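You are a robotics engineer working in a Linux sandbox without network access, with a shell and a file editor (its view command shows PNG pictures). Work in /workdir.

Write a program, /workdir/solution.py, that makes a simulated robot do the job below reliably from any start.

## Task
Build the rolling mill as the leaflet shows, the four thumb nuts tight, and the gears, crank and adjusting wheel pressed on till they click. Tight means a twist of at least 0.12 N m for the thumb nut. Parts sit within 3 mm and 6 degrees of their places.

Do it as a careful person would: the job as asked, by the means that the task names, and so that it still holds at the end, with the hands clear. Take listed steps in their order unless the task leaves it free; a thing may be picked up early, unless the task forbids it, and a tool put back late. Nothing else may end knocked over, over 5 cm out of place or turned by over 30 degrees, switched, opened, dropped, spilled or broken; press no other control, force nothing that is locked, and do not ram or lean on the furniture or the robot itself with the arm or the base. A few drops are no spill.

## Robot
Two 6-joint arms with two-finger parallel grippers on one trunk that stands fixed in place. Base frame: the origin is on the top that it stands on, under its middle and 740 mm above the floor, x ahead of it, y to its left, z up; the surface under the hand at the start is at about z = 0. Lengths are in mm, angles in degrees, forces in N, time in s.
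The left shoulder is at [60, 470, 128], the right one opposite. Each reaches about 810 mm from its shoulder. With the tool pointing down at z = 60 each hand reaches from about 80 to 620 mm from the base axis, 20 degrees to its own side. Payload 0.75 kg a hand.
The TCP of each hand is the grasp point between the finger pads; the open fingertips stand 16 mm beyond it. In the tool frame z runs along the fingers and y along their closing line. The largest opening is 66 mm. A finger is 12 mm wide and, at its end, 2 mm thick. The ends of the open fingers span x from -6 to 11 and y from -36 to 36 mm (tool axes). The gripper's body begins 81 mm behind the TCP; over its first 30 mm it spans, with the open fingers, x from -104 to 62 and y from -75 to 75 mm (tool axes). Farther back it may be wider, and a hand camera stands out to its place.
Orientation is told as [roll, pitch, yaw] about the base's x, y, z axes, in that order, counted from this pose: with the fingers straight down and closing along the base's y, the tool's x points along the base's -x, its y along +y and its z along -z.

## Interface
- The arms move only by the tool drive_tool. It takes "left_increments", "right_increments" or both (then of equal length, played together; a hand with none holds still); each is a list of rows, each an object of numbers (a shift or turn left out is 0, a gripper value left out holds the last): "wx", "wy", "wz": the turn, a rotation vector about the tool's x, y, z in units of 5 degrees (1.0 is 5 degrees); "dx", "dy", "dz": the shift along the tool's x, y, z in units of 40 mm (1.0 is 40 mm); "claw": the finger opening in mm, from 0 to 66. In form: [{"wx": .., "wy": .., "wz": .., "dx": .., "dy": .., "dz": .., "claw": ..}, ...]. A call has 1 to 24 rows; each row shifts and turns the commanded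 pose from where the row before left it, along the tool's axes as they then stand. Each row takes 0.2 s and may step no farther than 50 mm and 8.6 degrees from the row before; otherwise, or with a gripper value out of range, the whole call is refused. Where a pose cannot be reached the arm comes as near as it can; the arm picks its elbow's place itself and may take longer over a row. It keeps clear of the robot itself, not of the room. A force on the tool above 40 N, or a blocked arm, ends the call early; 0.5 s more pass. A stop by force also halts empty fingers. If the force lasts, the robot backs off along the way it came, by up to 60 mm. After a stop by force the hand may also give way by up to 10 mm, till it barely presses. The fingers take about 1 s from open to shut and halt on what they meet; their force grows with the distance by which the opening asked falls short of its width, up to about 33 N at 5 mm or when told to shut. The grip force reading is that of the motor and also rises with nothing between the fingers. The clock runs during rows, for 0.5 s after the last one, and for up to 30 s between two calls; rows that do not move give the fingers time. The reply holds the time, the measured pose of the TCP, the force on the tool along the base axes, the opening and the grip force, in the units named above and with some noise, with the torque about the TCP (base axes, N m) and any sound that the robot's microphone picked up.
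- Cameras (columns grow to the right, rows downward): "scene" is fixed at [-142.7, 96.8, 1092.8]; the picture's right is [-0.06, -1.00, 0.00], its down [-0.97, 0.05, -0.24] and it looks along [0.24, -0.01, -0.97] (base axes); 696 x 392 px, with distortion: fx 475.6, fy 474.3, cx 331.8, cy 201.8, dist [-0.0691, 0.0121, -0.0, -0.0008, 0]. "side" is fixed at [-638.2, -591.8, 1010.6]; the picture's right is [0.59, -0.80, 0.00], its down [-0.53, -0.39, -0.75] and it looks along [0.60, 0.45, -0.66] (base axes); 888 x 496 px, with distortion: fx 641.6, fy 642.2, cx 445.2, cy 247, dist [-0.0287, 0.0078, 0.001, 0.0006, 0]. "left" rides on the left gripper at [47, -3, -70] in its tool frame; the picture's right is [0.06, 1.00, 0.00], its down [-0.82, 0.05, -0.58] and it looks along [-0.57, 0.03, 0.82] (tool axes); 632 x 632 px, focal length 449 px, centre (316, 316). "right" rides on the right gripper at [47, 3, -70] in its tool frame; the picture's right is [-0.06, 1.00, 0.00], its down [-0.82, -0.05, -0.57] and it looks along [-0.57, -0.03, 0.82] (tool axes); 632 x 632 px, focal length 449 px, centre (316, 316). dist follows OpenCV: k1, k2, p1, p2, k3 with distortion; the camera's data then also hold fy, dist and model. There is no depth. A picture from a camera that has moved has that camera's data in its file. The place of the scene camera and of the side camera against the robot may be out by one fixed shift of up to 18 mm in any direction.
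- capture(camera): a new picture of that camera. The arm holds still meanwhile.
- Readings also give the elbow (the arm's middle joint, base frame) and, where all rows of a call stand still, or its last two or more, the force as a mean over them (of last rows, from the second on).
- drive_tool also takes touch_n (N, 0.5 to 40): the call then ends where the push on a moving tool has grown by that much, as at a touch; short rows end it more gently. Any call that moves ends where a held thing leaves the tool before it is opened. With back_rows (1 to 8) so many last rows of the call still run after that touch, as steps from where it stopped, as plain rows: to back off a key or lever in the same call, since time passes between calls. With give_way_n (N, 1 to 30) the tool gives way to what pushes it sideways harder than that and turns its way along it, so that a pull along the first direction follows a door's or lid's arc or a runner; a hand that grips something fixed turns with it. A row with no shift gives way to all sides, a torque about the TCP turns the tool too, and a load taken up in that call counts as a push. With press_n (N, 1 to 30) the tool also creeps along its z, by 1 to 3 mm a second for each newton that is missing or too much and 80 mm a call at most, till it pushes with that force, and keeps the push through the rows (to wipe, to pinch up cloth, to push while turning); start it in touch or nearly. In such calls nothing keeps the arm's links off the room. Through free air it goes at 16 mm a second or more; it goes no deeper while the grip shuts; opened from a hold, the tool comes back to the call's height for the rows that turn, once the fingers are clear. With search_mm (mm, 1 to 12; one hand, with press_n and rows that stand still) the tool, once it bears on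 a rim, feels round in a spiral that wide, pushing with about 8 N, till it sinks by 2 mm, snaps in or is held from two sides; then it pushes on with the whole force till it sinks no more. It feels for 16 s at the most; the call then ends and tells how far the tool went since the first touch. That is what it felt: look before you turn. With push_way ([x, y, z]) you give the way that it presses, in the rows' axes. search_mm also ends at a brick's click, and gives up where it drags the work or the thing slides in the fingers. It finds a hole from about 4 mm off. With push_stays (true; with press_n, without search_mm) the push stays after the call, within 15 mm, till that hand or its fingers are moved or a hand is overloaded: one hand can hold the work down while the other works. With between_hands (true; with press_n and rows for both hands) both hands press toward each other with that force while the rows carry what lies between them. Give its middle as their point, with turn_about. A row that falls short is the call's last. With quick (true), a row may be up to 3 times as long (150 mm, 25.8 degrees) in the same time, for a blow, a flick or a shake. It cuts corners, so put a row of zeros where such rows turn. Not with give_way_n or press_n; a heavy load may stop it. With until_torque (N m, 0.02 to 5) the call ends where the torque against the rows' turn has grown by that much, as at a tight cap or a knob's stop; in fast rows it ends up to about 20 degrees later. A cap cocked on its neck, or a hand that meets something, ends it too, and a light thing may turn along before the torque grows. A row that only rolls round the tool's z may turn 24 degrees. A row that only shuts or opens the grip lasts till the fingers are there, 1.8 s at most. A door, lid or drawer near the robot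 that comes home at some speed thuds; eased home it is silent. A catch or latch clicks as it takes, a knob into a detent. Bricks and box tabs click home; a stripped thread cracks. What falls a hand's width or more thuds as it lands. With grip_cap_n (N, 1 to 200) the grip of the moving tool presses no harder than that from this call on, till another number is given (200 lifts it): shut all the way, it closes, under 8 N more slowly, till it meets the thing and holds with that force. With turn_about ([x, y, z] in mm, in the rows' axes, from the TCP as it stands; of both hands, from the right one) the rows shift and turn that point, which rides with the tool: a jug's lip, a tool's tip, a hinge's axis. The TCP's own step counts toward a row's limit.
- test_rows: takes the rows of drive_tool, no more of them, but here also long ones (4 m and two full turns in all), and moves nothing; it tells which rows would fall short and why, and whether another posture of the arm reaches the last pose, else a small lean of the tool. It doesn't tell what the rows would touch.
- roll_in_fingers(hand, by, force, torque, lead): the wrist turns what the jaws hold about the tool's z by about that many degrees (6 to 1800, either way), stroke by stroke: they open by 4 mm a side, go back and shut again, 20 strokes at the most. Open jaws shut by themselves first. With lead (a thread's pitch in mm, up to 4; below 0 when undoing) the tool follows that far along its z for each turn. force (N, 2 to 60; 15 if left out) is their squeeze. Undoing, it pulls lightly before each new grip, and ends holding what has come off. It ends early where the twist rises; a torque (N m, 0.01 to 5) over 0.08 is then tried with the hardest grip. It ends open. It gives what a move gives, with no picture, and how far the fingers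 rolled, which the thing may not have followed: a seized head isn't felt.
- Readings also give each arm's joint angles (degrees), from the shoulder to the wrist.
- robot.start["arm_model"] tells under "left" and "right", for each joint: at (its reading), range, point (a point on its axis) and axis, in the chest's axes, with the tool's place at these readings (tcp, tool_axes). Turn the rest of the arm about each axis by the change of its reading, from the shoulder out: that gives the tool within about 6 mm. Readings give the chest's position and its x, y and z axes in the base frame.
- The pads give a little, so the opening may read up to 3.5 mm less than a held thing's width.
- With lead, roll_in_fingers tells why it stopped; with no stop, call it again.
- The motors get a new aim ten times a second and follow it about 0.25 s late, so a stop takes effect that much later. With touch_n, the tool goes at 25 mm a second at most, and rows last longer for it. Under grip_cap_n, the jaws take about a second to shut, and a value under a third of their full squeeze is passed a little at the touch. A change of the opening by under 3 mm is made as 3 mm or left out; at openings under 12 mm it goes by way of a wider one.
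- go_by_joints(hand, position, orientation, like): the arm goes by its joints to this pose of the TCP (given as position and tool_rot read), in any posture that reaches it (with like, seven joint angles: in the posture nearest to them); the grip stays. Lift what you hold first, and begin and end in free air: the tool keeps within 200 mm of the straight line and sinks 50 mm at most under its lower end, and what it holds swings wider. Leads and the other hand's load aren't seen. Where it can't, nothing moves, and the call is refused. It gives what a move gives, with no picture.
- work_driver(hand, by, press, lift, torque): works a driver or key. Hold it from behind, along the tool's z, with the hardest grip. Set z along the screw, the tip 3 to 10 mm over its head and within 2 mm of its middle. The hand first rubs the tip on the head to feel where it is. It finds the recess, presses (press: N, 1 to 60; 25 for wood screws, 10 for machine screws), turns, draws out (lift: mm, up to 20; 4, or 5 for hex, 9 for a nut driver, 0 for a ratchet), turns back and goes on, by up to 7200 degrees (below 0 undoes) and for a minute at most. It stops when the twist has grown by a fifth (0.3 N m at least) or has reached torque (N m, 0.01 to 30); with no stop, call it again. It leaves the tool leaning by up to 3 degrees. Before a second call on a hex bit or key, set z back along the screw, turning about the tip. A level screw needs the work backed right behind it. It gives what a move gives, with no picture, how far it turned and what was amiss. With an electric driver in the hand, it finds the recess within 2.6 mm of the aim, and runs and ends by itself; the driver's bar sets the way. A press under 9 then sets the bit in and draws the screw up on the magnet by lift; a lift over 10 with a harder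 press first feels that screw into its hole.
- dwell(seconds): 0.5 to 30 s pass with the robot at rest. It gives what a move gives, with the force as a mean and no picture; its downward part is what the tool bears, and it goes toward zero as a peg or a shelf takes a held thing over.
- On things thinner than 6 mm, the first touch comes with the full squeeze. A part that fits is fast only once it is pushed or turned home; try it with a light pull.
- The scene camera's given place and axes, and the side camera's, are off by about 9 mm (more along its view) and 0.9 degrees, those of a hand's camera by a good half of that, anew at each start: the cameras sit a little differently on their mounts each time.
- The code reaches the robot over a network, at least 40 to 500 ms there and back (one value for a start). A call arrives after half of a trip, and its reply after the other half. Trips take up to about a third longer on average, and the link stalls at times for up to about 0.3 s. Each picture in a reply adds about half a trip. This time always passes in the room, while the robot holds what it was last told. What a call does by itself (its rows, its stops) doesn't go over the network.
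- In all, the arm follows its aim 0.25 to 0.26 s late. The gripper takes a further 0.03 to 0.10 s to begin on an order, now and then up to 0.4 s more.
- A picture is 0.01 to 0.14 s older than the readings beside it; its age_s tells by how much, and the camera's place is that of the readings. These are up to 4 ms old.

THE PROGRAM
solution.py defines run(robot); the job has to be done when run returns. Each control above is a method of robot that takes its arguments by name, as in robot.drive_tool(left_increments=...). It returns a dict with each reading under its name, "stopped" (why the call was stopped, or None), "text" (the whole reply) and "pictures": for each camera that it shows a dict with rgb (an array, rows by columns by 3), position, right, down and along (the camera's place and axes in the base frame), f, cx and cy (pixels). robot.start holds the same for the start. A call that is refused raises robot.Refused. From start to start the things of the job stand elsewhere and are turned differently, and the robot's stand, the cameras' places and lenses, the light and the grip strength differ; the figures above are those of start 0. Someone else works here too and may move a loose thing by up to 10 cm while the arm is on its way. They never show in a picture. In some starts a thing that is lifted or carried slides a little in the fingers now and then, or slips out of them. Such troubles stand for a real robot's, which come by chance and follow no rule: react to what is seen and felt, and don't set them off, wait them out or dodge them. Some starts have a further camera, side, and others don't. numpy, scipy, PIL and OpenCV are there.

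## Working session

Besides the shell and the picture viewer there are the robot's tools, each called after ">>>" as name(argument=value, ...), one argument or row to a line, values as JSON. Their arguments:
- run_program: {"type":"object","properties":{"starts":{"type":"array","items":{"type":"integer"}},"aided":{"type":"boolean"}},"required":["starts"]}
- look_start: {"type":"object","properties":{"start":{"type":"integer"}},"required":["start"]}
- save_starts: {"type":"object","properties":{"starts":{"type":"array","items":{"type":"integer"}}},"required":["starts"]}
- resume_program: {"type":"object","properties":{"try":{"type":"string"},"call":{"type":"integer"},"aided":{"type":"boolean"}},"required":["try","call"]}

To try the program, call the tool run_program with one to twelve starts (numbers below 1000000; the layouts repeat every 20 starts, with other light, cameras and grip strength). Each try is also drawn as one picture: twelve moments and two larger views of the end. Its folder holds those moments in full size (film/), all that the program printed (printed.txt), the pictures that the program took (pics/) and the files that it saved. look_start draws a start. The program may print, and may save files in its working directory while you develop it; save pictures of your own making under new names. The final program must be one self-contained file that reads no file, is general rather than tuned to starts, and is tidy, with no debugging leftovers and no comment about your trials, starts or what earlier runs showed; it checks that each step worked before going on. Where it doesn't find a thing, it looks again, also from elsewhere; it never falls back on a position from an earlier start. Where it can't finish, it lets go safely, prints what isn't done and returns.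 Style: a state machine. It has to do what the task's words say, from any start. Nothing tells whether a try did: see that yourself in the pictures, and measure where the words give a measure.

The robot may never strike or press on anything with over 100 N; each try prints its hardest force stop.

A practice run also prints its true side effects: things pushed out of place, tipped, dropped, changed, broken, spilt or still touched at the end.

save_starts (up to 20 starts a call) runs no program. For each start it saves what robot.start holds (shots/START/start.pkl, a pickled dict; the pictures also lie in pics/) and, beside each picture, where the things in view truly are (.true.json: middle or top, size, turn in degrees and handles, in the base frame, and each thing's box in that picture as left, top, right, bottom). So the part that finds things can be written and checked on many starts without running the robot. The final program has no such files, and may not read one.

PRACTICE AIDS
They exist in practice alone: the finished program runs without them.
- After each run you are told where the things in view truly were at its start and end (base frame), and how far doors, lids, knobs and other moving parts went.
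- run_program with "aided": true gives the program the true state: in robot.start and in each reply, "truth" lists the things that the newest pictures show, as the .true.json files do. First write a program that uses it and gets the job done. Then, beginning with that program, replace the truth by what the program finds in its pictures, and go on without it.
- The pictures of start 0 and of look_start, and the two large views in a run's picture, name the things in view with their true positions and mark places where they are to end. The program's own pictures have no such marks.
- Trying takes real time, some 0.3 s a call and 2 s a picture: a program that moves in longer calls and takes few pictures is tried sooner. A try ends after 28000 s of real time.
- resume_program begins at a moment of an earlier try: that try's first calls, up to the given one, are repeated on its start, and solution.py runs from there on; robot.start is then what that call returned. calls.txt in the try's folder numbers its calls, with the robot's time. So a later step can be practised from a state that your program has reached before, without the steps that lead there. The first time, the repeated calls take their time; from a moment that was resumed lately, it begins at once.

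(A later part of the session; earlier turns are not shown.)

```bash
cd /workdir; cat dev/raw.py dev/mont.py; ls runs/035_start90/*.jpg | tail -20; grep -n "sight" runs/035_start90/log.txt | awk -F'[][]' '$2+0>=128' | cut -c1-200 | head -70
```

```text
"""raw.py out cols scale run call... : raw pictures of these calls, turned upright and brightened"""
import sys,cv2,numpy as np,glob,os
out,cols,sc,run=sys.argv[1],int(sys.argv[2]),float(sys.argv[3]),sys.argv[4]
calls=[int(l.split()[0]) for l in open(run+'/calls.txt') if 'capture' in l]
pics=sorted(glob.glob(run+'/pics/*.png'),key=lambda f:int(os.path.basename(f).split('_')[0]))
m=dict(zip(calls[::-1],pics[::-1])); ims=[]
for c in sys.argv[5:]:
    c,*crop=map(int,c.split(','))
    im=cv2.imread(m[c])[::-1,::-1]
    if crop: im=im[crop[1]:crop[1]+crop[2],crop[0]:crop[0]+crop[2]]
    n=int(632*sc); im=cv2.resize((255*(im/255.)**.7).astype(np.uint8),(n,n),interpolation=cv2.INTER_CUBIC)
    cv2.putText(im,str(c),(3,14),0,0.5,(0,255,255),1); ims.append(im)
while len(ims)%cols: ims.append(ims[0]*0)
cv2.imwrite(out,np.vstack([np.hstack(ims[i:i+cols]) for i in range(0,len(ims),cols)]))
import sys,cv2,numpy as np,glob,os
# mont.py out cols scale files...
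out,cols,sc=sys.argv[1],int(sys.argv[2]),float(sys.argv[3])
ims=[]
for f in sys.argv[4:]:
    im=cv2.imread(f)
    im=cv2.resize(im,None,fx=sc,fy=sc,interpolation=cv2.INTER_AREA if sc<1 else cv2.INTER_CUBIC)
    if os.environ.get('ROT'): im=im[::-1,::-1].copy()
    cv2.putText(im,os.path.basename(f)[:-4],(3,12),0,0.45,(0,255,255),1)
    ims.append(im)
H=max(i.shape[0] for i in ims);W=max(i.shape[1] for i in ims)
ims=[cv2.copyMakeBorder(i,0,H-i.shape[0],0,W-i.shape[1],0) for i in ims]
while len(ims)%cols: ims.append(ims[0]*0)
cv2.imwrite(out,np.vstack([np.hstack(ims[i:i+cols]) for i in range(0,len(ims),cols)]))
runs/035_start90/v0104.jpg
runs/035_start90/v0106.jpg
runs/035_start90/v0123.jpg
runs/035_start90/v0128.jpg
runs/035_start90/v0131.jpg
runs/035_start90/v0135.jpg
runs/035_start90/v0142.jpg
runs/035_start90/v0144.jpg
runs/035_start90/v0151.jpg
runs/035_start90/v0162.jpg
runs/035_start90/v0166.jpg
runs/035_start90/v0173.jpg
runs/035_start90/v0179.jpg
runs/035_start90/v0182.jpg
runs/035_start90/v0188.jpg
runs/035_start90/v0189.jpg
runs/035_start90/v0195.jpg
runs/035_start90/v0199.jpg
runs/035_start90/v0206.jpg
runs/035_start90/v0214.jpg
152:[ 128  507]    sight l frame True 0.73 2473 [-0.26 -0.06  0.36 -0.04  0.03  0.13] alt 0.73
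153:[ 128  507]    sight l bottom bearing True 0.73  880 [-0.01  0.05 -0.05  0.02 -0.01  0.  ] 
154:[ 128  507]    sight l bottom bearing True 0.68  698 [ 0.19  0.04 -0.38  0.47  0.12  0.01] alt 0.70
159:[ 131  518]    sight r plain roller True 0.54  949 [ 2.17  1.66 -0.73  0.01  0.27 -0.39] alt 0.53
162:[ 135  527]    sight r plain roller True 0.57 1104 [-0.13  0.32 -0.37 -0.01  0.31 -0.14] alt 0.56
166:[ 142  541]    sight r plain roller True 0.57 1041 [ 0.05  0.04  0.25  0.06  0.04 -0.1 ] alt 0.58
170:[ 144  552]    sight r plain roller True 0.53 1035 [-0.09 -0.03 -0.24 -0.01  0.16  0.09] alt 0.53
171:[ 144  552]    sight r frame True 0.75  964 [ 0.29  0.11  0.54  0.02 -0.01  0.11] alt 0.75
172:[ 144  552]    sight r bottom bearing True 0.45  149 [-0.46  0.36 -0.59  0.01  0.04  0.02] 
174:[ 151  567]    sight r plain roller True 0.51 1041 [ 0.12  0.    0.27  0.07 -0.07 -0.14] alt 0.51
175:[ 151  567]    sight r frame True 0.64 1704 [-0.26  0.39  0.22 -0.05  0.03 -0.1 ] alt 0.64
176:[ 151  567]    sight r bottom bearing True 0.63  341 [-0.22  0.57 -1.14 -0.03  0.01 -0.14] 
185:[ 162  598]    sight r plain roller True 0.61 1111 [ 0.2  -0.01  0.5   4.73  9.45 -0.78] STRAYED (narrow 0.30)
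186:[ 162  598]    sight r frame True 0.64 1225 [ 0.07 -0.19 -0.15 -0.03 -0.1   0.05] alt 0.63
187:[ 162  598]    sight r bottom bearing True 0.53  345 [-0.33 -0.12 -0.31 -0.01  0.03  0.1 ] 
188:[ 162  598]    sight r bottom bearing True 0.52  144 [ 0.29  0.16  1.32 -0.12 -0.03 -0.07] 
194:[ 166  615]    sight r plain roller True 0.58 1126 [-1.03 -0.09 -0.83  0.23  0.45  0.13] alt 0.56
195:[ 166  615]    sight r frame True 0.69 1206 [0.12 0.24 1.1  0.04 0.02 0.07] alt 0.69
196:[ 166  615]    sight r bottom bearing False 0.39  429 [-0.39 -0.04  0.4   0.02  0.05  0.27] 
198:[ 173  632]    sight r plain roller True 0.64 1106 [ 0.98 -0.04  0.91  0.03 -0.44 -0.05] alt 0.62
199:[ 173  632]    sight r frame True 0.67 1500 [ 0.19  0.15  0.23 -0.05  0.01  0.05] alt 0.67
200:[ 173  632]    sight r bottom bearing True 0.61  631 [-0.09  0.4   0.06 -0.03  0.01  0.21] 
201:[ 173  632]    sight r bottom bearing False 0.36  122 [ 0.35  0.16  0.07  0.03 -0.05  0.06] 
203:[ 179  649]    sight r plain roller True 0.62 1102 [ 0.24 -0.01  0.32 -0.01 -0.05 -0.02] alt 0.62
204:[ 179  649]    sight r frame True 0.66 1633 [-0.04 -0.13 -0.15 -0.04 -0.03 -0.05] alt 0.66
205:[ 179  649]    sight r bottom bearing True 0.62  624 [-0.16  0.26 -0.12 -0.02 -0.01  0.18] 
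207:[ 182  656]    sight r plain roller True 0.64 1102 [ 0.07 -0.01  0.1  -0.   -0.01  0.01] alt 0.64
208:[ 182  656]    sight r frame True 0.67 1419 [ 0.06 -0.17 -0.09  0.01 -0.02 -0.03] alt 0.67
209:[ 182  657]    sight r bottom bearing True 0.62  573 [-0.03  0.25 -0.38 -0.02 -0.22  0.03] 
211:[ 188  673]    sight r plain roller True 0.65 1097 [ 0.04 -0.01  0.04 -0.04 -0.02  0.02] alt 0.65
212:[ 188  673]    sight r frame True 0.67 1427 [ 0.14 -0.21  0.34  0.02  0.01 -0.04] alt 0.67
213:[ 188  673]    sight r bottom bearing True 0.59  571 [ 0.08  0.17  0.12 -0.01 -0.15 -0.01] 
214:[ 188  673]    sight r bottom bearing False 0.30  114 [ 0.24 -0.01  0.24  0.05 -0.05  0.06] 
215:[ 189  677]    sight r plain roller True 0.65 1097 [ 0.01 -0.    0.02 -0.    0.    0.01] alt 0.65
216:[ 189  677]    sight r frame True 0.65 1419 [ 0.05 -0.12  0.22  0.    0.02 -0.02] alt 0.65
217:[ 189  677]    sight r bottom bearing True 0.58  578 [ 0.05  0.28 -0.39  0.04 -0.12 -0.04] 
221:[ 195  693]    sight r plain roller True 0.65 1097 [ 0.01  0.   -0.01  0.   -0.03  0.  ] alt 0.65
222:[ 195  693]    sight r frame True 0.65 1387 [-0.09  0.14  0.01 -0.05  0.02 -0.04] alt 0.65
223:[ 195  694]    sight r bottom bearing True 0.63  535 [-0.22  0.23 -0.02 -0.03  0.2   0.04] 
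224:[ 195  694]    sight r bottom bearing True 0.46  141 [ 0.21  0.41  0.13  0.02 -0.05  0.  ] 
230:[ 199  707]    sight r plain roller True 0.60 1120 [-1.17 -0.19 -2.94 -0.08  0.48  0.28] alt 0.61
231:[ 199  707]    sight r frame True 0.69 1112 [-0.28 -0.14  0.66  0.02  0.01  0.09] alt 0.69
232:[ 199  707]    sight r bottom bearing True 0.49  357 [-0.22 -0.31 -0.05 -0.01  0.01  0.11] 
234:[ 206  723]    sight r plain roller True 0.66 1114 [ 0.81 -0.14  0.02 -0.07 -0.35 -0.03] alt 0.66
235:[ 206  724]    sight r frame True 0.68 1507 [ 0.24  0.22  0.17 -0.03  0.   -0.03] alt 0.68
236:[ 206  724]    sight r bottom bearing True 0.61  633 [-0.03  0.27  0.11 -0.03  0.02  0.04] 
237:[ 206  724]    sight r bottom bearing False 0.36  123 [ 0.26 -0.    0.12 -0.01 -0.1   0.01] 
243:[ 214  737]    sight r plain roller True 0.66  925 [ 0.72 -0.06  0.33 -0.02  0.58 -0.03] alt 0.64
244:[ 214  737]    sight r frame True 0.65 1399 [-0.24  0.   -0.29 -0.02 -0.   -0.03] alt 0.65
245:[ 214  737]    sight r bottom bearing True 0.67  568 [-0.18  0.13 -0.09 -0.01  0.1  -0.01] 
246:[ 214  737]    sight r bottom bearing True 0.44  157 [ 0.12  0.32  0.27 -0.03  0.07 -0.04] 
```

```bash
cd /workdir; python3 dev/mont.py /tmp/a.png 2 0.85 runs/035_start90/v0{151,162,195,214}.jpg
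```

```text
(no output)
```

View /tmp/a.png

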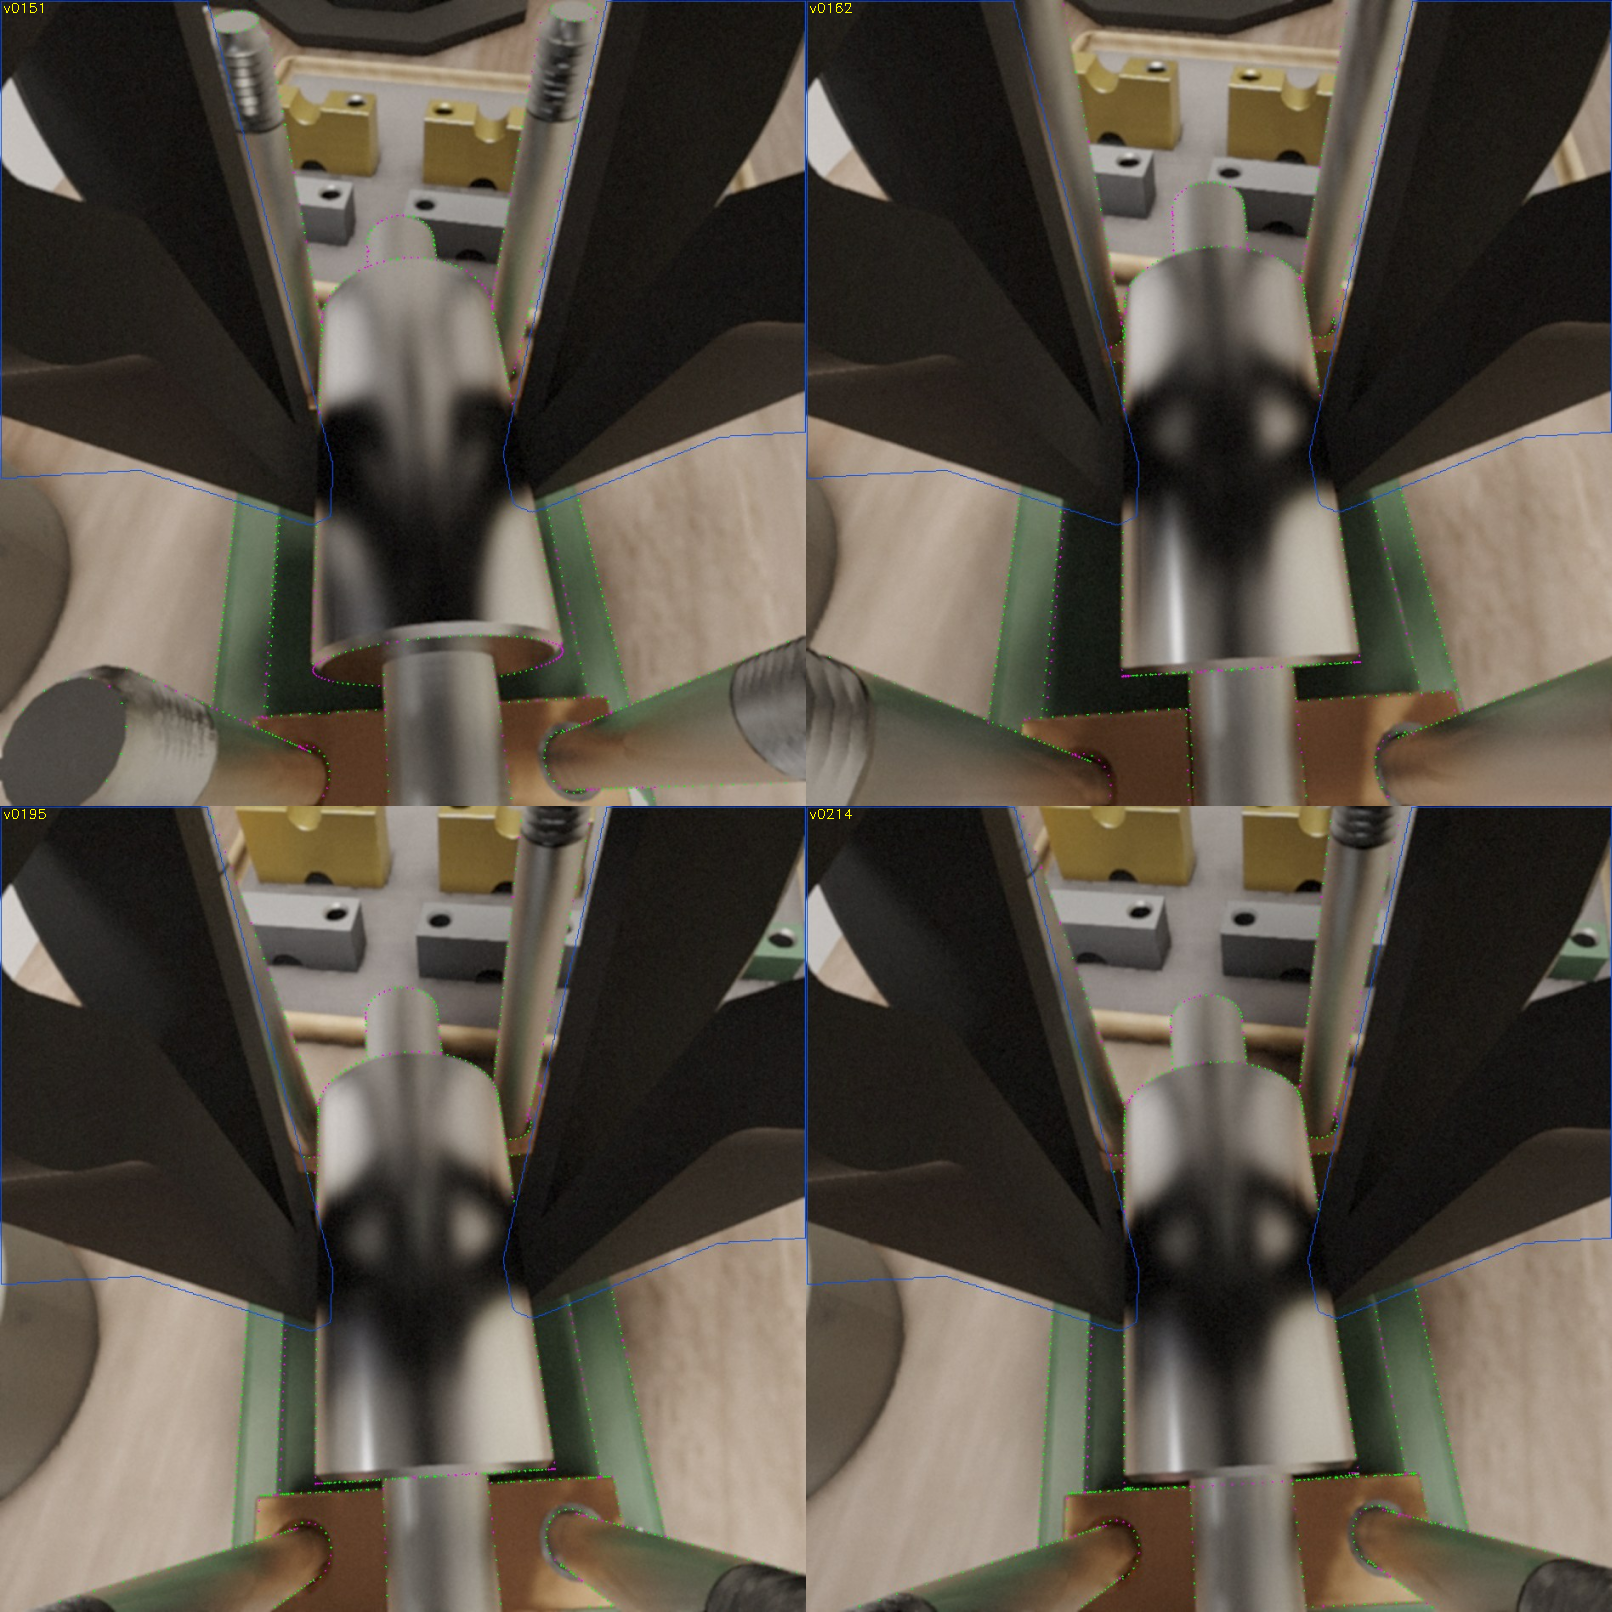

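```bash
cd /workdir/runs/035_start85; grep -n "SETBACK" log.txt | cut -c1-160; awk -F'[][]' '$2+0>=985' log.txt | grep -v "sight" | cut -c1-330 | head -70
```

```text
211:[ 182  651] SETBACK grasp spacer bearing Setback('the left arm was stopped: stopped in row 3 (left hand): the held thing left the tool; the commanded pose i
870:[ 638 1870] SETBACK grasp thumb nut Setback('the thumb nut is not between the fingers')
1096:[ 778 2329] SETBACK reach thumb nut Setback('the right arm was stopped: out of reach')
1356:[ 970 2865] SETBACK reach thumb nut Setback('the right arm was stopped: out of reach')
1368:[ 980 2876] SETBACK reach thumb nut Setback('the right arm was stopped: out of reach')
1380:[ 990 2886] SETBACK reach thumb nut Setback('the right arm was stopped: out of reach')
1392:[1000 2897] SETBACK reach thumb nut Setback('the right arm was stopped: out of reach')
1404:[1010 2907] SETBACK reach thumb nut Setback('the right arm was stopped: out of reach')
1416:[1020 2917] SETBACK reach thumb nut Setback('the right arm was stopped: out of reach')
1428:[1030 2927] SETBACK reach thumb nut Setback('the right arm was stopped: out of reach')
1440:[1040 2938] SETBACK reach thumb nut Setback('the right arm was stopped: out of reach')
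1450:[1047 2945] SETBACK reach thumb nut Setback('the right arm was stopped: out of reach')
[ 986 2881]    grip 35 -> 35.0 0.0 
[ 988 2884]    creep r 1 off [ 0.2 -0.9 -1.7 -0.1 -0.1  0.1]
[ 990 2886]   <drive_tool> right hand out of reach, approached as far as the arm can: row 1 (row 1: the arm would meet the robot's body; short by 9.0 mm and 0.0 degrees)
[ 990 2886] SETBACK reach thumb nut Setback('the right arm was stopped: out of reach')
[ 990 2886] == recover thumb nut 
[ 991 2887]    grip 45.0 -> 45.1 0.1 
[ 992 2887] == search thumb nut 
[ 992 2887] == choose thumb nut 
[ 992 2888] == reach thumb nut 
[ 994 2890]    travel r [  42.46 -320.32   95.28] off [ 0.18  0.    0.02  0.1   0.02 -0.08] q [ 96. -36. 148.  -1.  71. -10.]
[ 996 2892]    grip 35 -> 35.0 0.0 
[ 998 2894]    creep r 1 off [ 0.2 -0.3 -0.1 -0.1 -0.2  0.2]
[1000 2897]   <drive_tool> right hand out of reach, approached as far as the arm can: row 1 (row 1: the arm would meet the robot's body; short by 6.0 mm and 3.0 degrees)
[1000 2897] SETBACK reach thumb nut Setback('the right arm was stopped: out of reach')
[1000 2897] == recover thumb nut 
[1001 2898]    grip 45.0 -> 45.1 0.0 
[1002 2899] == search thumb nut 
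[1002 2899] == choose thumb nut 
[1002 2899] == reach thumb nut 
[1004 2900]    travel r [  42.39 -320.31   95.24] off [-0.44 -0.06  0.03 -0.02  0.14  0.12] q [ 96. -36. 148.  -1.  71. -11.]
[1006 2903]    grip 35 -> 35.0 0.1 
[1008 2905]    creep r 1 off [ 0.  -0.4 -1.4  0.2 -0.1  0.1]
[1010 2907]   <drive_tool> right hand out of reach, approached as far as the arm can: row 1 (row 1: the arm would meet the robot's body; short by 8.0 mm and 0.0 degrees)
[1010 2907] SETBACK reach thumb nut Setback('the right arm was stopped: out of reach')
[1010 2907] == recover thumb nut 
[1011 2908]    grip 45.0 -> 45.1 0.1 
[1012 2909] == search thumb nut 
[1012 2909] == choose thumb nut 
[1012 2909] == reach thumb nut 
[1014 2910]    travel r [  42.11 -320.52   95.25] off [-0.42  0.26 -0.14  0.18  0.11  0.11] q [ 96. -36. 148.  -1.  71. -11.]
[1016 2913]    grip 35 -> 35.0 0.1 
[1018 2915]    creep r 1 off [-0.2 -0.6 -2.4 -0.2  0.   0. ]
[1020 2917]   <drive_tool> right hand out of reach, approached as far as the arm can: row 1 (row 1: the arm would meet the robot's body; short by 9.0 mm and 1.0 degrees)
[1020 2917] SETBACK reach thumb nut Setback('the right arm was stopped: out of reach')
[1020 2917] == recover thumb nut 
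[1021 2918]    grip 45.0 -> 45.1 0.0 
[1022 2919] == search thumb nut 
[1022 2919] == choose thumb nut 
[1022 2919] == reach thumb nut 
[1024 2920]    travel r [  42.43 -320.23   95.22] off [-0.26 -0.3  -0.14  0.11  0.18  0.12] q [ 96. -36. 148.  -1.  71. -11.]
[1026 2923]    grip 35 -> 35.0 0.1 
[1028 2925]    creep r 1 off [ 0.2  0.2 -1.6 -0.1 -0.1 -0.2]
[1030 2927]   <drive_tool> right hand out of reach, approached as far as the arm can: row 1 (row 1: the arm would meet the robot's body; short by 8.0 mm and 0.0 degrees)
[1030 2927] SETBACK reach thumb nut Setback('the right arm was stopped: out of reach')
[1030 2927] == recover thumb nut 
[1031 2928]    grip 45.0 -> 45.1 0.1 
[1032 2929] == search thumb nut 
[1032 2929] == choose thumb nut 
[1032 2929] == reach thumb nut 
[1034 2931]    travel r [  42.23 -320.44   95.2 ] off [-0.34  0.19 -0.17  0.23  0.03  0.03] q [ 96. -36. 148.  -1.  71.  -9.]
[1036 2934]    grip 35 -> 35.0 0.0 
[1038 2936]    creep r 1 off [ 0.5  0.2 -0.5 -0.3 -0.1 -0.3]
[1040 2938]   <drive_tool> right hand out of reach, approached as far as the arm can: row 1 (row 1: the arm would meet the robot's body; short by 8.0 mm and 4.0 degrees)
[1040 2938] SETBACK reach thumb nut Setback('the right arm was stopped: out of reach')
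[1040 2938] == recover thumb nut 
[1041 2939]    grip 45.0 -> 45.1 0.0 
[1042 2940] == search thumb nut 
[1042 2940] == choose thumb nut 
[1042 2940] == reach thumb nut 
[1044 2942]    travel r [  41.62 -320.81   95.17] off [ 0.47  0.04 -0.2   0.14  0.09  0.18] q [ 96. -36. 148.  -1.  71. -21.]
[1046 2944]    grip 35 -> 35.0 0.1 
[1047 2945]   <drive_tool> right hand out of reach, approached as far as the arm can: row 4 (row 4: the arm would meet the robot's body; short by 6.0 mm and 0.0 degrees)
[1047 2945] SETBACK reach thumb nut Setback('the right arm was stopped: out of reach')
[1047 2945] == give_up thumb nut 
[1048 2946]    grip 47.0 -> 46.9 0.1 
[1051 2951]    travel r [ 310. -400.  230.] off [-1.47  1.48  1.22  0.1   0.51 -0.12] q [ 15. -18. 109.  -1.  93.  19.]
```

```bash
cd /workdir/runs; grep -h -c "would meet" 0[23]*/log.txt | tr '\n' ' '; echo; for f in 0[23]*/log.txt; do grep "out of reach, appr" $f | sed "s/.*(row [0-9]*: //; s/; short.*//" | sort | uniq -c | sed "s|^|$f |"; done; cd 035_start86; grep -n "SETBACK" log.txt | cut -c1-160; awk -F'[][]' '$2+0>=1085 && $2+0<1215' log.txt | grep -v "sight" | cut -c1-250 | head -120
```

```text
0 0 0 0 0 0 0 0 0 0 0 0 0 0 0 0 0 0 0 0 0 0 0 0 0 0 0 0 0 0 0 0 0 0 0 0 0 0 0 0 0 0 0 0 0 0 0 0 0 0 0 0 0 0 0 1 0 0 1 0 0 0 0 10 3 0 0 0 0 0 0 0 0 1 
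033_start64/log.txt       1 the arm would meet the robot's body
033_start72/log.txt       1 the arm would meet the robot's body
035_start85/log.txt      10 the arm would meet the robot's body
035_start86/log.txt       1 the arm can't take that pose from this posture
035_start86/log.txt       3 the arm would meet the robot's body
035_start99/log.txt       1 the arm would meet the robot's body
1666:[1208 3829] SETBACK wriggle crank Setback('the crank sticks on its shaft')
1727:[1239 3968] SETBACK wriggle crank Setback('the crank sticks on its shaft')
1789:[1271 4092] SETBACK wriggle crank Setback('the crank sticks on its shaft')
1819:[1304 4139] SETBACK carry crank Setback('the right arm was stopped: out of reach')
1904:[1344 4318] SETBACK wriggle crank Setback('the crank sticks on its shaft')
1948:[1365 4439] SETBACK wriggle crank Setback('the crank sticks on its shaft')
1953:[1372 4470] SETBACK put_down crank Setback('the right arm was stopped: out of reach')
1956:[1373 4471] SETBACK recover crank Setback('the right arm was stopped: out of reach')
1959:[1374 4472] SETBACK recover crank Setback('the right arm was stopped: out of reach')
1976:[1391 4490] SETBACK put_down crank Setback("something is in the right hand's way")
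[1085 3387]      feed lag [ 1.  -0.2  3.2 -0.9 -0.6  0.4] dq [ 0.2  0.1 -0.   1.1 -0.2  0.1] F [-2.9, -8.4, 3.5]
[1086 3393]      feed lag [ 1.  -0.5  3.7 -1.2 -0.8  0.9] dq [ 0.   0.3 -0.2  1.5  0.1  0.2] F [-3.2, -6.5, 1.3]
[1087 3398]      feed lag [ 1.1 -0.5  3.8 -1.2 -0.7  0.8] dq [ 0.   0.2 -0.1  1.5 -0.   0.3] F [-2.8, -7.1, 2.4]
[1088 3403]      feed lag [ 1.1 -0.4  3.6 -1.4 -0.7  0.8] dq [ 0.1  0.2 -0.1  1.5 -0.1  0.5] F [-3.7, -9.3, 5.0]
[1089 3406] == shift_grip gear inhand [  5.04  -0.61  -2.06  -2.46 -21.44  -0.42]
[1090 3420]    bear 0 F [-3.7 -7.2  3.8] [ 1.15 -0.41  1.07 -1.32 -1.44  1.65]
[1091 3424]    grip 40 -> 40.6 0.1 
[1096 3428]    creep r 4 off [-0.1  0.8  0.2 -0.1 -0.1  0.2]
[1097 3435]    grip 23.6 -> 30.1 31.5 
[1098 3439]      feed lag [-0.4 -0.4 -0.  -0.1  0.2 -0.3] dq [ 0.1 -0.1  0.1 -0.2 -0.4  0.1] F [-2.8, -6.0, 3.0]
[1099 3445]      feed lag [-0.4 -0.5  2.5 -0.1 -0.  -0.3] dq [ 0.4  0.1 -0.1  0.1 -0.6  0.2] F [-3.4, -8.8, 1.3]
[1100 3450]      feed lag [-0.4 -0.4  4.9 -0.1 -0.1 -0.3] dq [ 0.7  0.3 -0.3  0.2 -0.7  0.4] F [-3.7, -13.4, 5.2]
[1101 3455]      feed lag [-0.4 -0.3  7.2 -0.3 -0.6 -0.2] dq [ 0.8  0.5 -0.4  0.9 -0.8 -0.1] F [-4.2, -16.6, 7.1]
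[1101 3455] == press gear inhand [ -0.48  -0.38   1.73  -2.46 -21.44  -0.42] off seat [-0.35 -0.32  1.88 -0.29 -0.56 -0.21]
[1102 3463]    bear 2 F [ 1.2 -9.9  3.6] [-0.49 -0.29  1.75 -0.35  0.04 -0.23]
[1103 3470]    bear 4 F [  4.3 -13.2   3.2] [-0.68 -0.54  1.58 -0.08  0.18 -0.47]
[1104 3477]   <drive_tool> heard: snap
[1104 3477]    bear 6 F [  5.4 -17.9   2.3] [-1.08 -0.68  0.47  0.33  0.49 -0.7 ]
[1105 3483]    bear 0 F [-0.3 -5.2  4.7] [-0.91 -0.47  0.29  0.2   0.62 -0.79]
[1105 3483] == release gear inhand [ -0.48  -0.38   1.73  -2.46 -21.44  -0.42] off seat [-0.91 -0.47  0.29  0.2   0.62 -0.79]
[1106 3487]    grip 42 -> 42.2 0.0 
[1107 3488] == check gear 
[1108 3489]    grip 66 -> 65.9 0.0 
[1109 3491] == choose gear  off seat [ 0.07  0.26 -1.02 -0.16 -0.16  0.  ]
[1109 3491] == reach gear 
[1110 3493]    travel r [ 153.23 -162.24   94.15] off [ 3.41 -4.49  0.31  1.28  0.84 -0.35] q [ 77.   6. 110.  -7.  77. -32.]
[1112 3495]    grip 46 -> 46.1 0.1 
[1114 3497]    creep r 1 off [-0.  -0.3  0.7  0.   0.1  0.2]
[1119 3500]    creep r 4 off [ 0.4 -1.  -0.4  0.1  0.1 -0. ]
[1119 3500] == grasp gear 
[1120 3501]    grip 0 -> 31.0 32.3 
[1122 3504] == carry gear inhand [-0.43  0.   -0.15  0.38  0.12  0.09]
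[1125 3513]    travel r [223.18 -98.53 108.28] off [-4.87 -8.48 -1.36  1.79 -1.26 -0.13] q [ 37.  17. 127. -84. -71.  20.]
[1125 3513] == align gear inhand [-0.43  0.   -0.15  0.38  0.12  0.09]
[1129 3518]    creep r 3 off [ 0.7  0.8 -0.3  0.3  0.1 -0.2]
[1134 3523]    creep r 4 off [-0.9 -0.2  0.6 -0.1 -0.2  0.4]
[1134 3523] == insert gear inhand [-0.6  -0.05 -0.17  0.19  0.29 -0.05] off seat [-0.92 -0.17 15.48 -0.06 -0.16  0.39]
[1135 3524]      feed lag [-0.2 -0.1 -0.3 -0.1 -0.1  0.2] dq [-0.   0.   0.1  0.1 -0.   0.1] F [-2.2, -3.0, 1.6]
[1136 3524]      feed lag [ 0.1 -0.3  0.1 -0.  -0.1  0.2] dq [ 0.   0.1 -0.   0.1 -0.   0.1] F [-1.9, -2.9, 1.1]
[1137 3528]      feed lag [ 0.3 -0.5 -0.7 -0.1 -0.2  0.3] dq [-0.1  0.   0.   0.1 -0.1  0.2] F [-2.2, -3.2, 1.6]
[1138 3534]      feed lag [ 0.  -0.3  1.9  0.1 -0.1  0.3] dq [ 0.3  0.2 -0.2  0.3  0.   0.3] F [-1.8, -9.5, 1.1]
[1139 3537]      feed lag [ 0.  -0.3  4.4 -0.  -0.2  0.3] dq [ 0.7  0.3 -0.3  0.7  0.3  0.2] F [-2.2, -12.1, 3.1]
[1140 3542]      feed lag [ 0.3  0.1  3.7  0.2 -0.2  0.3] dq [ 0.5  0.3 -0.3  0.5  0.1  0.2] F [-2.1, -10.8, 2.6]
[1141 3544] == shift_grip gear inhand [-1.03 -0.   -0.55  0.45 -0.24  0.1 ]
[1142 3554]    bear 0 F [-2.3 -6.7  1. ] [ 0.1   0.11 -0.03 -0.03  0.2   0.22]
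[1143 3556]    grip 40 -> 39.7 0.1 
[1148 3562]    creep r 4 off [ 0.9  0.3  0.   0.2 -0.  -0.1]
[1149 3565]    grip 23.6 -> 23.7 0.2 
[1150 3570]      feed lag [ 0.4  1.3  1.1  0.1  0.2 -0.3] dq [ 0.2 -0.2 -0.  -0.2  0.2  0.1] F [-2.2, -4.6, 1.6]
[1151 3575]      feed lag [ 0.4  1.8  3.5  0.2  0.3 -0.3] dq [ 0.6 -0.2 -0.2  0.1  0.3  0.1] F [-1.5, -8.7, 1.9]
[1152 3580]      feed lag [ 0.2  2.1  5.9  0.3  0.3 -0.3] dq [ 1.  -0.1 -0.2  0.4  0.5  0. ] F [-1.9, -12.3, 3.2]
[1153 3584]      feed lag [ 0.4  2.2  8.4  0.3  0.2 -0.3] dq [ 1.4 -0.  -0.4  0.8  0.7  0.1] F [-2.0, -15.8, 3.6]
[1153 3584] == press gear inhand [-2.68 -0.05  5.94  0.45 -0.24  0.1 ] off seat [ 0.35  2.16  1.19  0.31  0.17 -0.25]
[1154 3590]    bear 2 F [-0.6 -6.6  1.3] [ 0.71  1.85  1.26  0.21  0.03 -0.46]
[1155 3597]    bear 4 F [ 3.4 -8.8 -0.2] [ 0.79  1.74  1.22  0.14 -0.05 -0.49]
[1156 3603]    bear 6 F [  4.4 -11.    0.6] [ 0.72  1.65  1.09  0.13 -0.01 -0.58]
[1157 3612]    bear 8 F [  5.7 -15.6   0.9] [ 0.32  1.47  0.52 -0.06  0.23 -0.58]
[1158 3620]   <drive_tool> heard: snap
[1158 3620]    bear 10 F [  8.8 -19.1   0.1] [ 0.39  1.47 -0.06 -0.1   0.29 -0.65]
[1159 3630]    bear 0 F [-0.7 -5.3  3.7] [ 0.55  2.04  0.01 -0.37  0.39 -1.  ]
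[1159 3630] == release gear inhand [-2.68 -0.05  5.94  0.45 -0.24  0.1 ] off seat [ 0.55  2.04  0.01 -0.37  0.39 -1.  ]
[1160 3632]    grip 42 -> 41.9 0.1 
[1161 3633] == check gear 
[1162 3634]    grip 66 -> 65.9 0.1 
[1163 3635] == choose crank  off seat [-0.02 -0.08 -1.9  -0.27 -0.14 -0.  ]
[1163 3636] == reach crank 
[1166 3643]    travel r [  92.68 -172.98   95.76] off [ 5.83  0.87  1.57 -0.23  1.08 -0.29] q [ 85.   3. 114.  -3.  79. -19.]
[1168 3645]    grip 35.1 -> 34.9 0.1 
[1170 3647]    creep r 1 off [-0.4 -0.3 -0.3  0.1  0.1 -0.1]
[1175 3651]    creep r 4 off [ 0.7 -1.   0.3  0.2  0.3 -0. ]
[1175 3651] == grasp crank 
[1176 3652]    grip 0 -> 19.5 32.1 
[1178 3654] == carry crank inhand [-0.18 -0.24  0.43 -0.72 -0.77  1.92]
[1181 3666]    travel r [ 223.94 -100.28   75.4 ] off [-4.92 -5.65  0.95  1.58 -1.61  0.45] q [ 37.  22. 129. -80. -71.   8.]
[1181 3666] == align crank inhand [-0.18 -0.24  0.43 -0.72 -0.77  1.92]
[1187 3673]    creep r 4 off [ 0.1  1.   0.4  0.2  0.  -0.2]
[1187 3673] == insert crank inhand [-0.23 -0.26  0.56 -0.52 -0.98  1.99] off seat [ 0.07  0.98 18.12  0.2   0.03 -0.16]
[1188 3675]      feed lag [ 0.8  0.6  0.2  0.2 -0.  -0.2] dq [ 0.  -0.1 -0.  -0.1 -0.1 -0.1] F [0.0, -3.6, 1.2]
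[1189 3681]      feed lag [ 0.8  0.8  2.7  0.2 -0.1 -0.1] dq [ 0.5 -0.1 -0.1  0.2  0.1  0. ] F [-0.7, -7.3, 2.3]
[1190 3687]      feed lag [ 1.2  1.1  7.   0.4 -0.2 -0.1] dq [ 1.2  0.1 -0.4  0.7  0.2  0.2] F [-2.0, -12.7, 3.8]
[1191 3694]      feed lag [ 2.8  2.  11.9  0.8 -0.5 -0.2] dq [ 1.9  0.2 -0.7  1.1  0.2  0.2] F [-1.2, -18.2, 3.7]
[1192 3696] == wriggle crank inhand [  1.83  -0.2   -0.91  -1.84 -10.34  -1.35]
[1193 3710]    bear 2 F [ 2.7 -2.7 -3.6] [ 3.83  1.62 14.01  0.11 -0.26 -0.27]
[1194 3719]    bear 4 F [ 4.2 -6.4 -3.2] [ 3.73  1.25 13.97  0.06 -0.21 -0.54]
[1195 3728]    bear 5 F [ 5.2 -8.3  1.8] [ 3.89  0.5  13.63 -0.14 -0.38 -0.44]
[1196 3737]    bear 5 F [ 2.9 -7.8 -5.2] [ 0.83 -0.57  9.5  -0.34  0.51 -0.54]
[1197 3746]    bear 0 F [-0.2 -4.   1.3] [ 1.21  0.07  9.34 -0.15  0.26 -0.37]
[1197 3746] == insert crank inhand [  1.83  -0.2   -0.91  -1.84 -10.34  -1.35] off seat [ 1.21  0.07  9.34 -0.15  0.26 -0.37]
[1198 3751]      feed lag [ 1.2  0.2  2.4 -0.1  0.3 -0.4] dq [ 0.6 -0.4  0.1  0.4  0.7 -0.1] F [-0.9, -7.9, 2.6]
[1199 3757]      feed lag [ 1.4  0.2  4.9 -0.1  0.2 -0.4] dq [ 1.  -0.3 -0.1  0.8  0.9 -0.1] F [-0.8, -14.2, 5.1]
[1200 3763]      feed lag [ 1.4  0.3  8.4 -0.1  0.1 -0.4] dq [ 1.6 -0.2 -0.3  1.3  1.2 -0. ] F [-1.6, -22.1, 7.6]
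[1201 3765] == wriggle crank inhand [  3.55  -0.26  -0.72  -1.98 -20.39  -1.89]
[1202 3779]    bear 2 F [-0.6 -4.2 -0.5] [ 1.14  0.43  8.22  0.04  0.23 -0.3 ]
[1203 3788]    bear 4 F [ 3.3 -9.7  1.2] [ 1.13  0.44  7.85  0.14  0.22 -0.3 ]
[1204 3795]    bear 5 F [  3.7 -11.9   4. ] [ 1.17  0.38  7.74  0.04  0.13 -0.26]
[1205 3803]    bear 5 F [  3.8 -13.1  -2. ] [ 0.97  0.46  7.65  0.14  0.13 -0.26]
[1206 3812]    bear 5 F [  0.6 -15.5   0.7] [ 0.68  0.42  7.52  0.14  0.13 -0.26]
[1207 3821]    bear 5 F [ 6.6 -9.3  0.1] [ 0.8  -0.09  7.38  0.01  0.06 -0.16]
[1208 3829]    bear 0 F [-1.3 -3.7  0.8] [ 0.85  0.17  7.25 -0.19 -0.04 -0.13]
[1208 3829] SETBACK wriggle crank Setback('the crank sticks on its shaft')
[1208 3829] == recover crank inhand [  3.55  -0.26  -0.72  -1.98 -20.39  -1.89]
[1209 3836] == carry crank inhand [  3.55  -0.26  -0.72  -1.98 -20.39  -1.89]
[1213 3861]    travel r [221.86 -97.68  77.78] off [-2.75 -0.75  0.4   0.57 -1.    0.82] q [  44.    9.  132.   93.   50. -154.]
[1213 3861] == align crank inhand [  3.55  -0.26  -0.72  -1.98 -20.39  -1.89]
```

```bash
cd /workdir; ls runs/035_start86/v1[12]*.jpg | tr '\n' ' ' | sed 's|runs/035_start86/||g'; python3 dev/mont.py /tmp/a.png 3 0.6 runs/035_start86/v{1089,1109,1183,1192,1201,1214}.jpg; awk -F'[][]' '$2+0>=1176 && $2+0<1215' runs/035_start86/log.txt | grep "sight" | grep -E "crank|frame|gear" | cut -c1-150
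```

```text
v1109.jpg v1111.jpg v1115.jpg v1122.jpg v1126.jpg v1130.jpg v1141.jpg v1163.jpg v1167.jpg v1171.jpg v1178.jpg v1182.jpg v1183.jpg v1192.jpg v1201.jpg v1214.jpg v1215.jpg v1220.jpg v1223.jpg v1232.jpg v1245.jpg v1246.jpg v1251.jpg v1254.jpg v1264.jpg v1292.jpg v1296.jpg [1178 3654]    sight r crank True 0.80 1107 [-0.33 -0.12 -0.56 -0.45  0.67 -2.05] alt 0.79
[1182 3667]    sight r crank True 0.67 1113 [-0.07  0.06 -0.16  0.11  0.24 -0.02] alt 0.67
[1182 3667]    sight r frame True 0.53  650 [-1.89 -0.02 -0.06  0.12  0.47  0.08] alt 0.63
[1182 3667]    sight r gear False 0.35  222 [-0.68  0.15 -0.41 -0.01  0.03  0.01] 
[1182 3667]    sight r gear True 0.52  412 [-0.07 -0.04  0.14 -0.12 -0.07 -0.  ] 
[1183 3669]    sight r crank True 0.68 1114 [-0.02  0.02 -0.05  0.03  0.05 -0.  ] alt 0.67
[1183 3669]    sight r frame True 0.55  601 [-0.77 -0.15  0.37  0.13  0.35  0.07] alt 0.62
[1183 3670]    sight r gear False 0.36  222 [-0.74  0.13 -0.23  0.    0.03  0.  ] 
[1183 3670]    sight r gear True 0.53  413 [-0.1  -0.11  0.04 -0.08 -0.03  0.  ] 
[1192 3696]    sight r crank True 0.71 1081 [-1.2  -0.99  1.35 -5.05  8.16  2.89] STRAYED (narrow 0.56)
[1192 3696]    sight r frame True 0.54  651 [-1.13 -0.41  0.72  0.13  0.29  0.02] alt 0.54
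[1192 3696]    sight r gear True 0.58  755 [-0.5  -0.23 -0.39  0.02 -0.04 -0.  ] 
[1201 3764]    sight r crank True 0.68 1199 [-1.85 -0.64 -0.06 -3.35  9.47  0.65] STRAYED (narrow 0.60)
[1201 3765]    sight r frame True 0.55  898 [-0.85 -0.21  0.05  0.15  0.08 -0.02] alt 0.55
[1201 3765]    sight r gear True 0.58  829 [-0.39 -0.06 -0.98 -0.16  0.07 -0.  ] 
[1214 3863]    sight r crank True 0.65 1216 [-0.16 -0.08 -0.5  -0.73  0.5  -0.19] alt 0.70
[1214 3863]    sight r frame True 0.60 1040 [-2.05  0.08 -0.36  0.13  0.07 -0.  ] alt 0.60
[1214 3863]    sight r gear True 0.63  879 [ 0.16 -0.24 -0.04 -0.13 -0.03  0.  ] 
```

View /tmp/a.png

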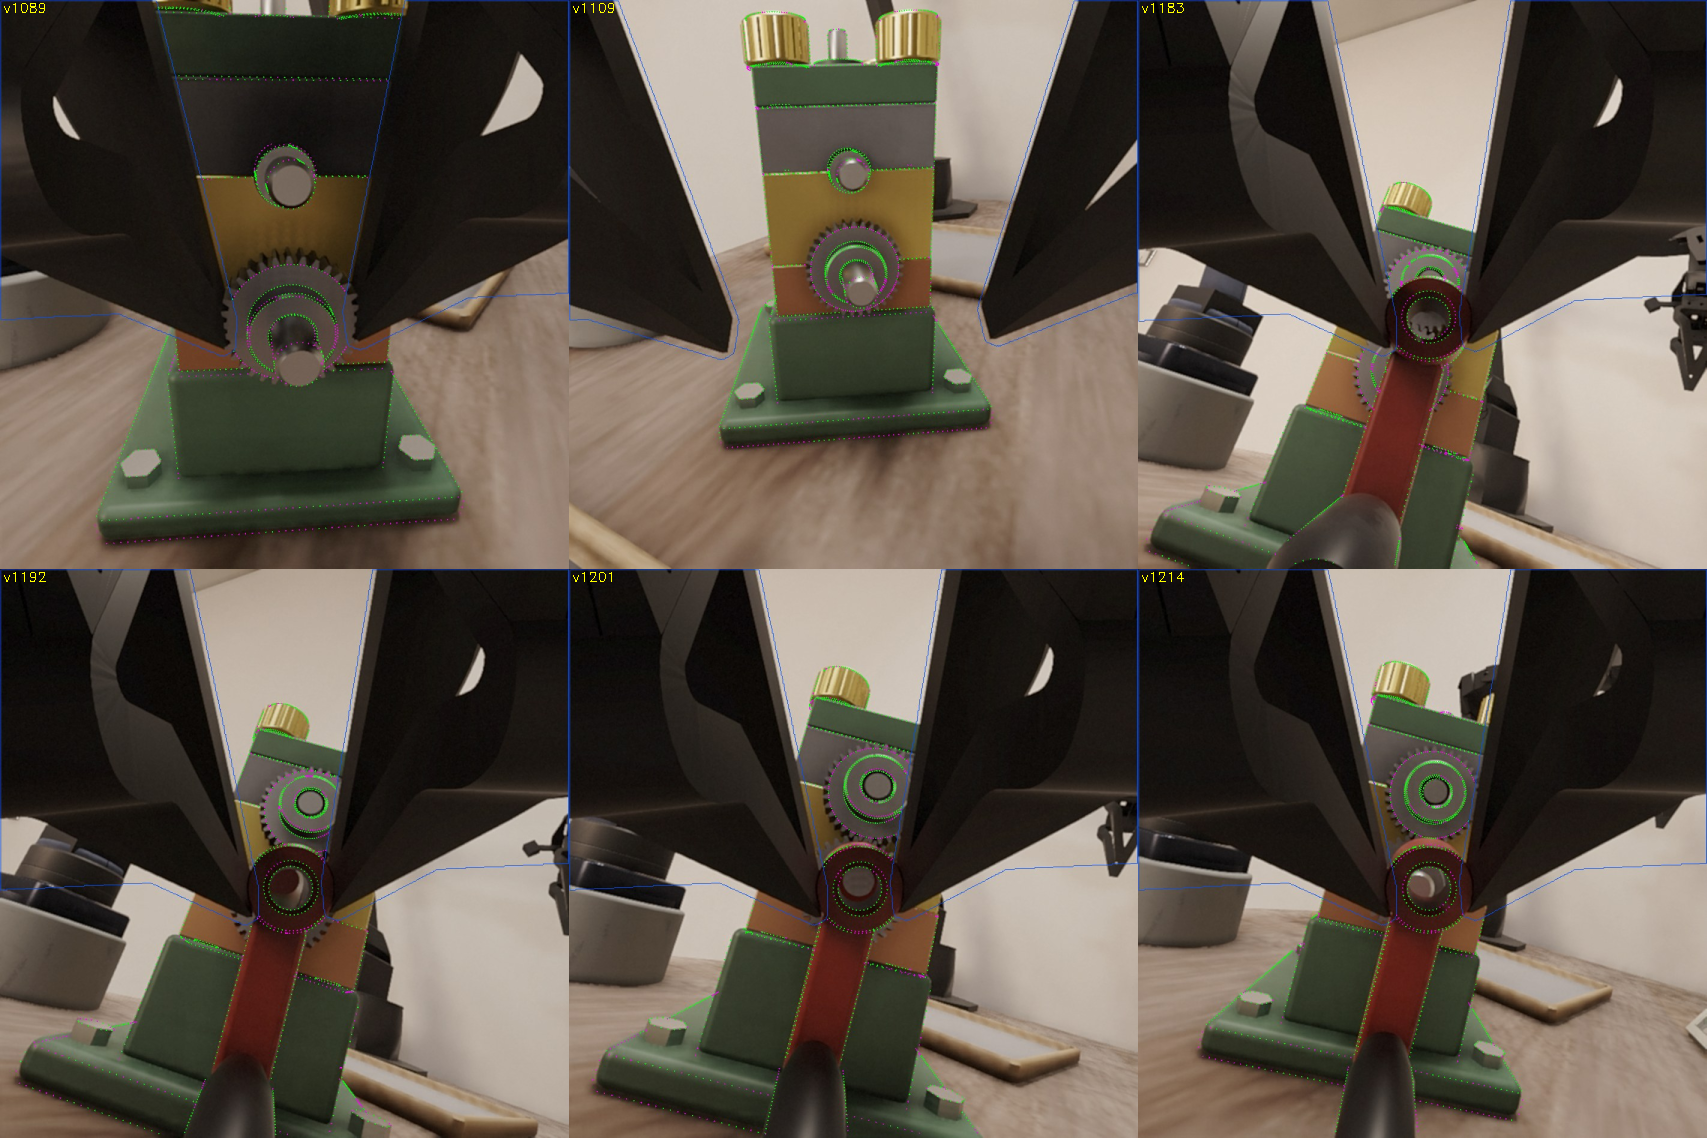

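```bash
cd /workdir; python3 dev/raw.py /tmp/a.png 3 0.85 runs/035_start86 1183,190,280,350 1192,190,280,350 1201,190,280,350 1215,190,280,350 1223,190,280,350 1232,190,280,350;  awk -F'[][]' '$2+0>=1213 && $2+0<1275' runs/035_start86/log.txt | grep -v "sight" | cut -c1-170 | sed 's/dq \[[^]]*\]//' | head -70
```

```text
[1213 3861]    travel r [221.86 -97.68  77.78] off [-2.75 -0.75  0.4   0.57 -1.    0.82] q [  44.    9.  132.   93.   50. -154.]
[1213 3861] == align crank inhand [  3.55  -0.26  -0.72  -1.98 -20.39  -1.89]
[1218 3870]    creep r 3 off [-2.2  1.6  0.5  0.3  0.2  0.1]
[1222 3879]    creep r 2 off [-1.8  1.7 -0.4  0.4  0.3  0.1]
[1227 3887]    creep r 4 off [ 0.1  0.3 -0.3 -0.1 -0.   0.1]
[1227 3887] == insert crank inhand [  3.36  -0.47  -0.42  -2.97 -20.9   -1.97] off seat [ 0.06  0.27 17.44 -0.06 -0.01  0.09]
[1228 3888]      feed lag [ 0.9  0.   0.4 -0.1 -0.1  0. ]  F [-2.1, -3.5, -0.2]
[1229 3894]      feed lag [ 1.5 -0.2  1.6 -0.1 -0.3 -0. ]  F [-1.7, -4.5, 0.0]
[1230 3901]      feed lag [ 1.1 -0.3  1.3 -0.2 -0.2  0.2]  F [-2.7, -5.9, 1.0]
[1231 3908]      feed lag [ 1.   0.1  5.9 -0.1 -0.4  0.1]  F [-3.7, -18.5, 7.3]
[1232 3911] == wriggle crank inhand [  3.3   -0.48  -0.36  -3.12 -20.76  -1.97]
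[1233 3923]    bear 2 F [ 0.2 -7.6 -0.8] [ 0.97  0.02  6.46 -0.21 -0.54  0.06]
[1234 3931]    bear 4 F [  2.9 -10.2   0.8] [ 0.92 -0.13  6.33 -0.09 -0.2  -0.16]
[1235 3938]    bear 5 F [  3.1 -10.3   3.4] [ 0.94 -0.22  6.3  -0.19 -0.29 -0.12]
[1236 3945]    bear 5 F [  4.  -14.   -2.8] [ 0.71  0.06  6.19  0.01 -0.11 -0.2 ]
[1237 3953]    bear 5 F [  0.8 -14.9   0.8] [ 0.99  0.07  5.84  0.03  0.05 -0.33]
[1238 3961]    bear 5 F [  5.6 -11.5   1.7] [ 0.98 -0.48  5.77  0.    0.07 -0.28]
[1239 3968]    bear 0 F [-2.1 -5.6  1.2] [ 1.1  -0.19  5.61 -0.15  0.03 -0.39]
[1239 3968] SETBACK wriggle crank Setback('the crank sticks on its shaft')
[1239 3968] == recover crank inhand [  3.3   -0.48  -0.36  -3.12 -20.76  -1.97]
[1240 3975] == carry crank inhand [  3.3   -0.48  -0.36  -3.12 -20.76  -1.97]
[1244 3994]    travel r [221.86 -97.99  77.63] off [-1.86  1.04  0.65 -0.45 -0.7  -0.08] q [ 45.   9. 132. -87. -46.  25.]
[1244 3994] == align crank inhand [  3.3   -0.48  -0.36  -3.12 -20.76  -1.97]
[1249 4003]    creep r 3 off [-1.4  1.7  0.4  0.4  0.3  0.2]
[1253 4010]    creep r 2 off [-0.3  1.5 -0.7  0.9  0.4 -0.3]
[1258 4016]    creep r 4 off [-0.2  0.2  0.1 -0.1  0.2  0. ]
[1258 4016] == insert crank inhand [  3.62  -0.39  -0.94  -2.26 -20.98  -1.57] off seat [-0.21  0.25 17.79 -0.05  0.23  0.02]
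[1259 4019]      feed lag [ 0.4 -0.1  0.9 -0.2 -0.1  0.1]  F [-1.4, -5.0, 0.1]
[1260 4023]      feed lag [ 0.9 -0.4  1.  -0.1 -0.  -0. ]  F [-3.2, -3.1, 0.2]
[1261 4028]      feed lag [ 0.9 -0.6  1.3 -0.2 -0.1  0.1]  F [-1.4, -5.1, 0.3]
[1262 4034]      feed lag [ 0.9 -0.1  5.  -0.  -0.2  0.2]  F [-3.5, -13.7, 4.4]
[1263 4039]      feed lag [ 0.9  0.2  7.4 -0.  -0.2  0.2]  F [-4.1, -19.5, 7.9]
[1264 4041] == wriggle crank inhand [  3.57  -0.38  -0.86  -2.44 -20.86  -1.61]
[1265 4052]    bear 2 F [ 1.1 -8.6  0.4] [ 1.18 -0.    5.63 -0.06 -0.33  0.15]
[1266 4060]    bear 4 F [  1.7 -12.5   1.3] [ 1.07 -0.08  5.57 -0.08 -0.3   0.2 ]
[1267 4066]    bear 5 F [  3.8 -13.6   4.4] [ 1.13 -0.2   5.51 -0.04 -0.17  0.01]
[1268 4072]    bear 5 F [  2.5 -16.   -2.2] [ 0.92 -0.21  5.28 -0.01 -0.1  -0.08]
[1269 4078]    bear 5 F [  0.4 -18.2   2.1] [ 0.96  0.2   5.13  0.13  0.13 -0.31]
[1270 4084]    bear 5 F [  5.3 -11.2   1.7] [ 1.05 -0.47  5.   -0.15 -0.08 -0.3 ]
[1271 4092]    bear 0 F [-1.3 -3.9  1. ] [ 1.07 -0.15  4.84 -0.13 -0.11 -0.36]
[1271 4092] SETBACK wriggle crank Setback('the crank sticks on its shaft')
[1271 4092] == recover crank inhand [  3.57  -0.38  -0.86  -2.44 -20.86  -1.61]
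[1272 4097] == put_down crank inhand [  3.57  -0.38  -0.86  -2.44 -20.86  -1.61]
```

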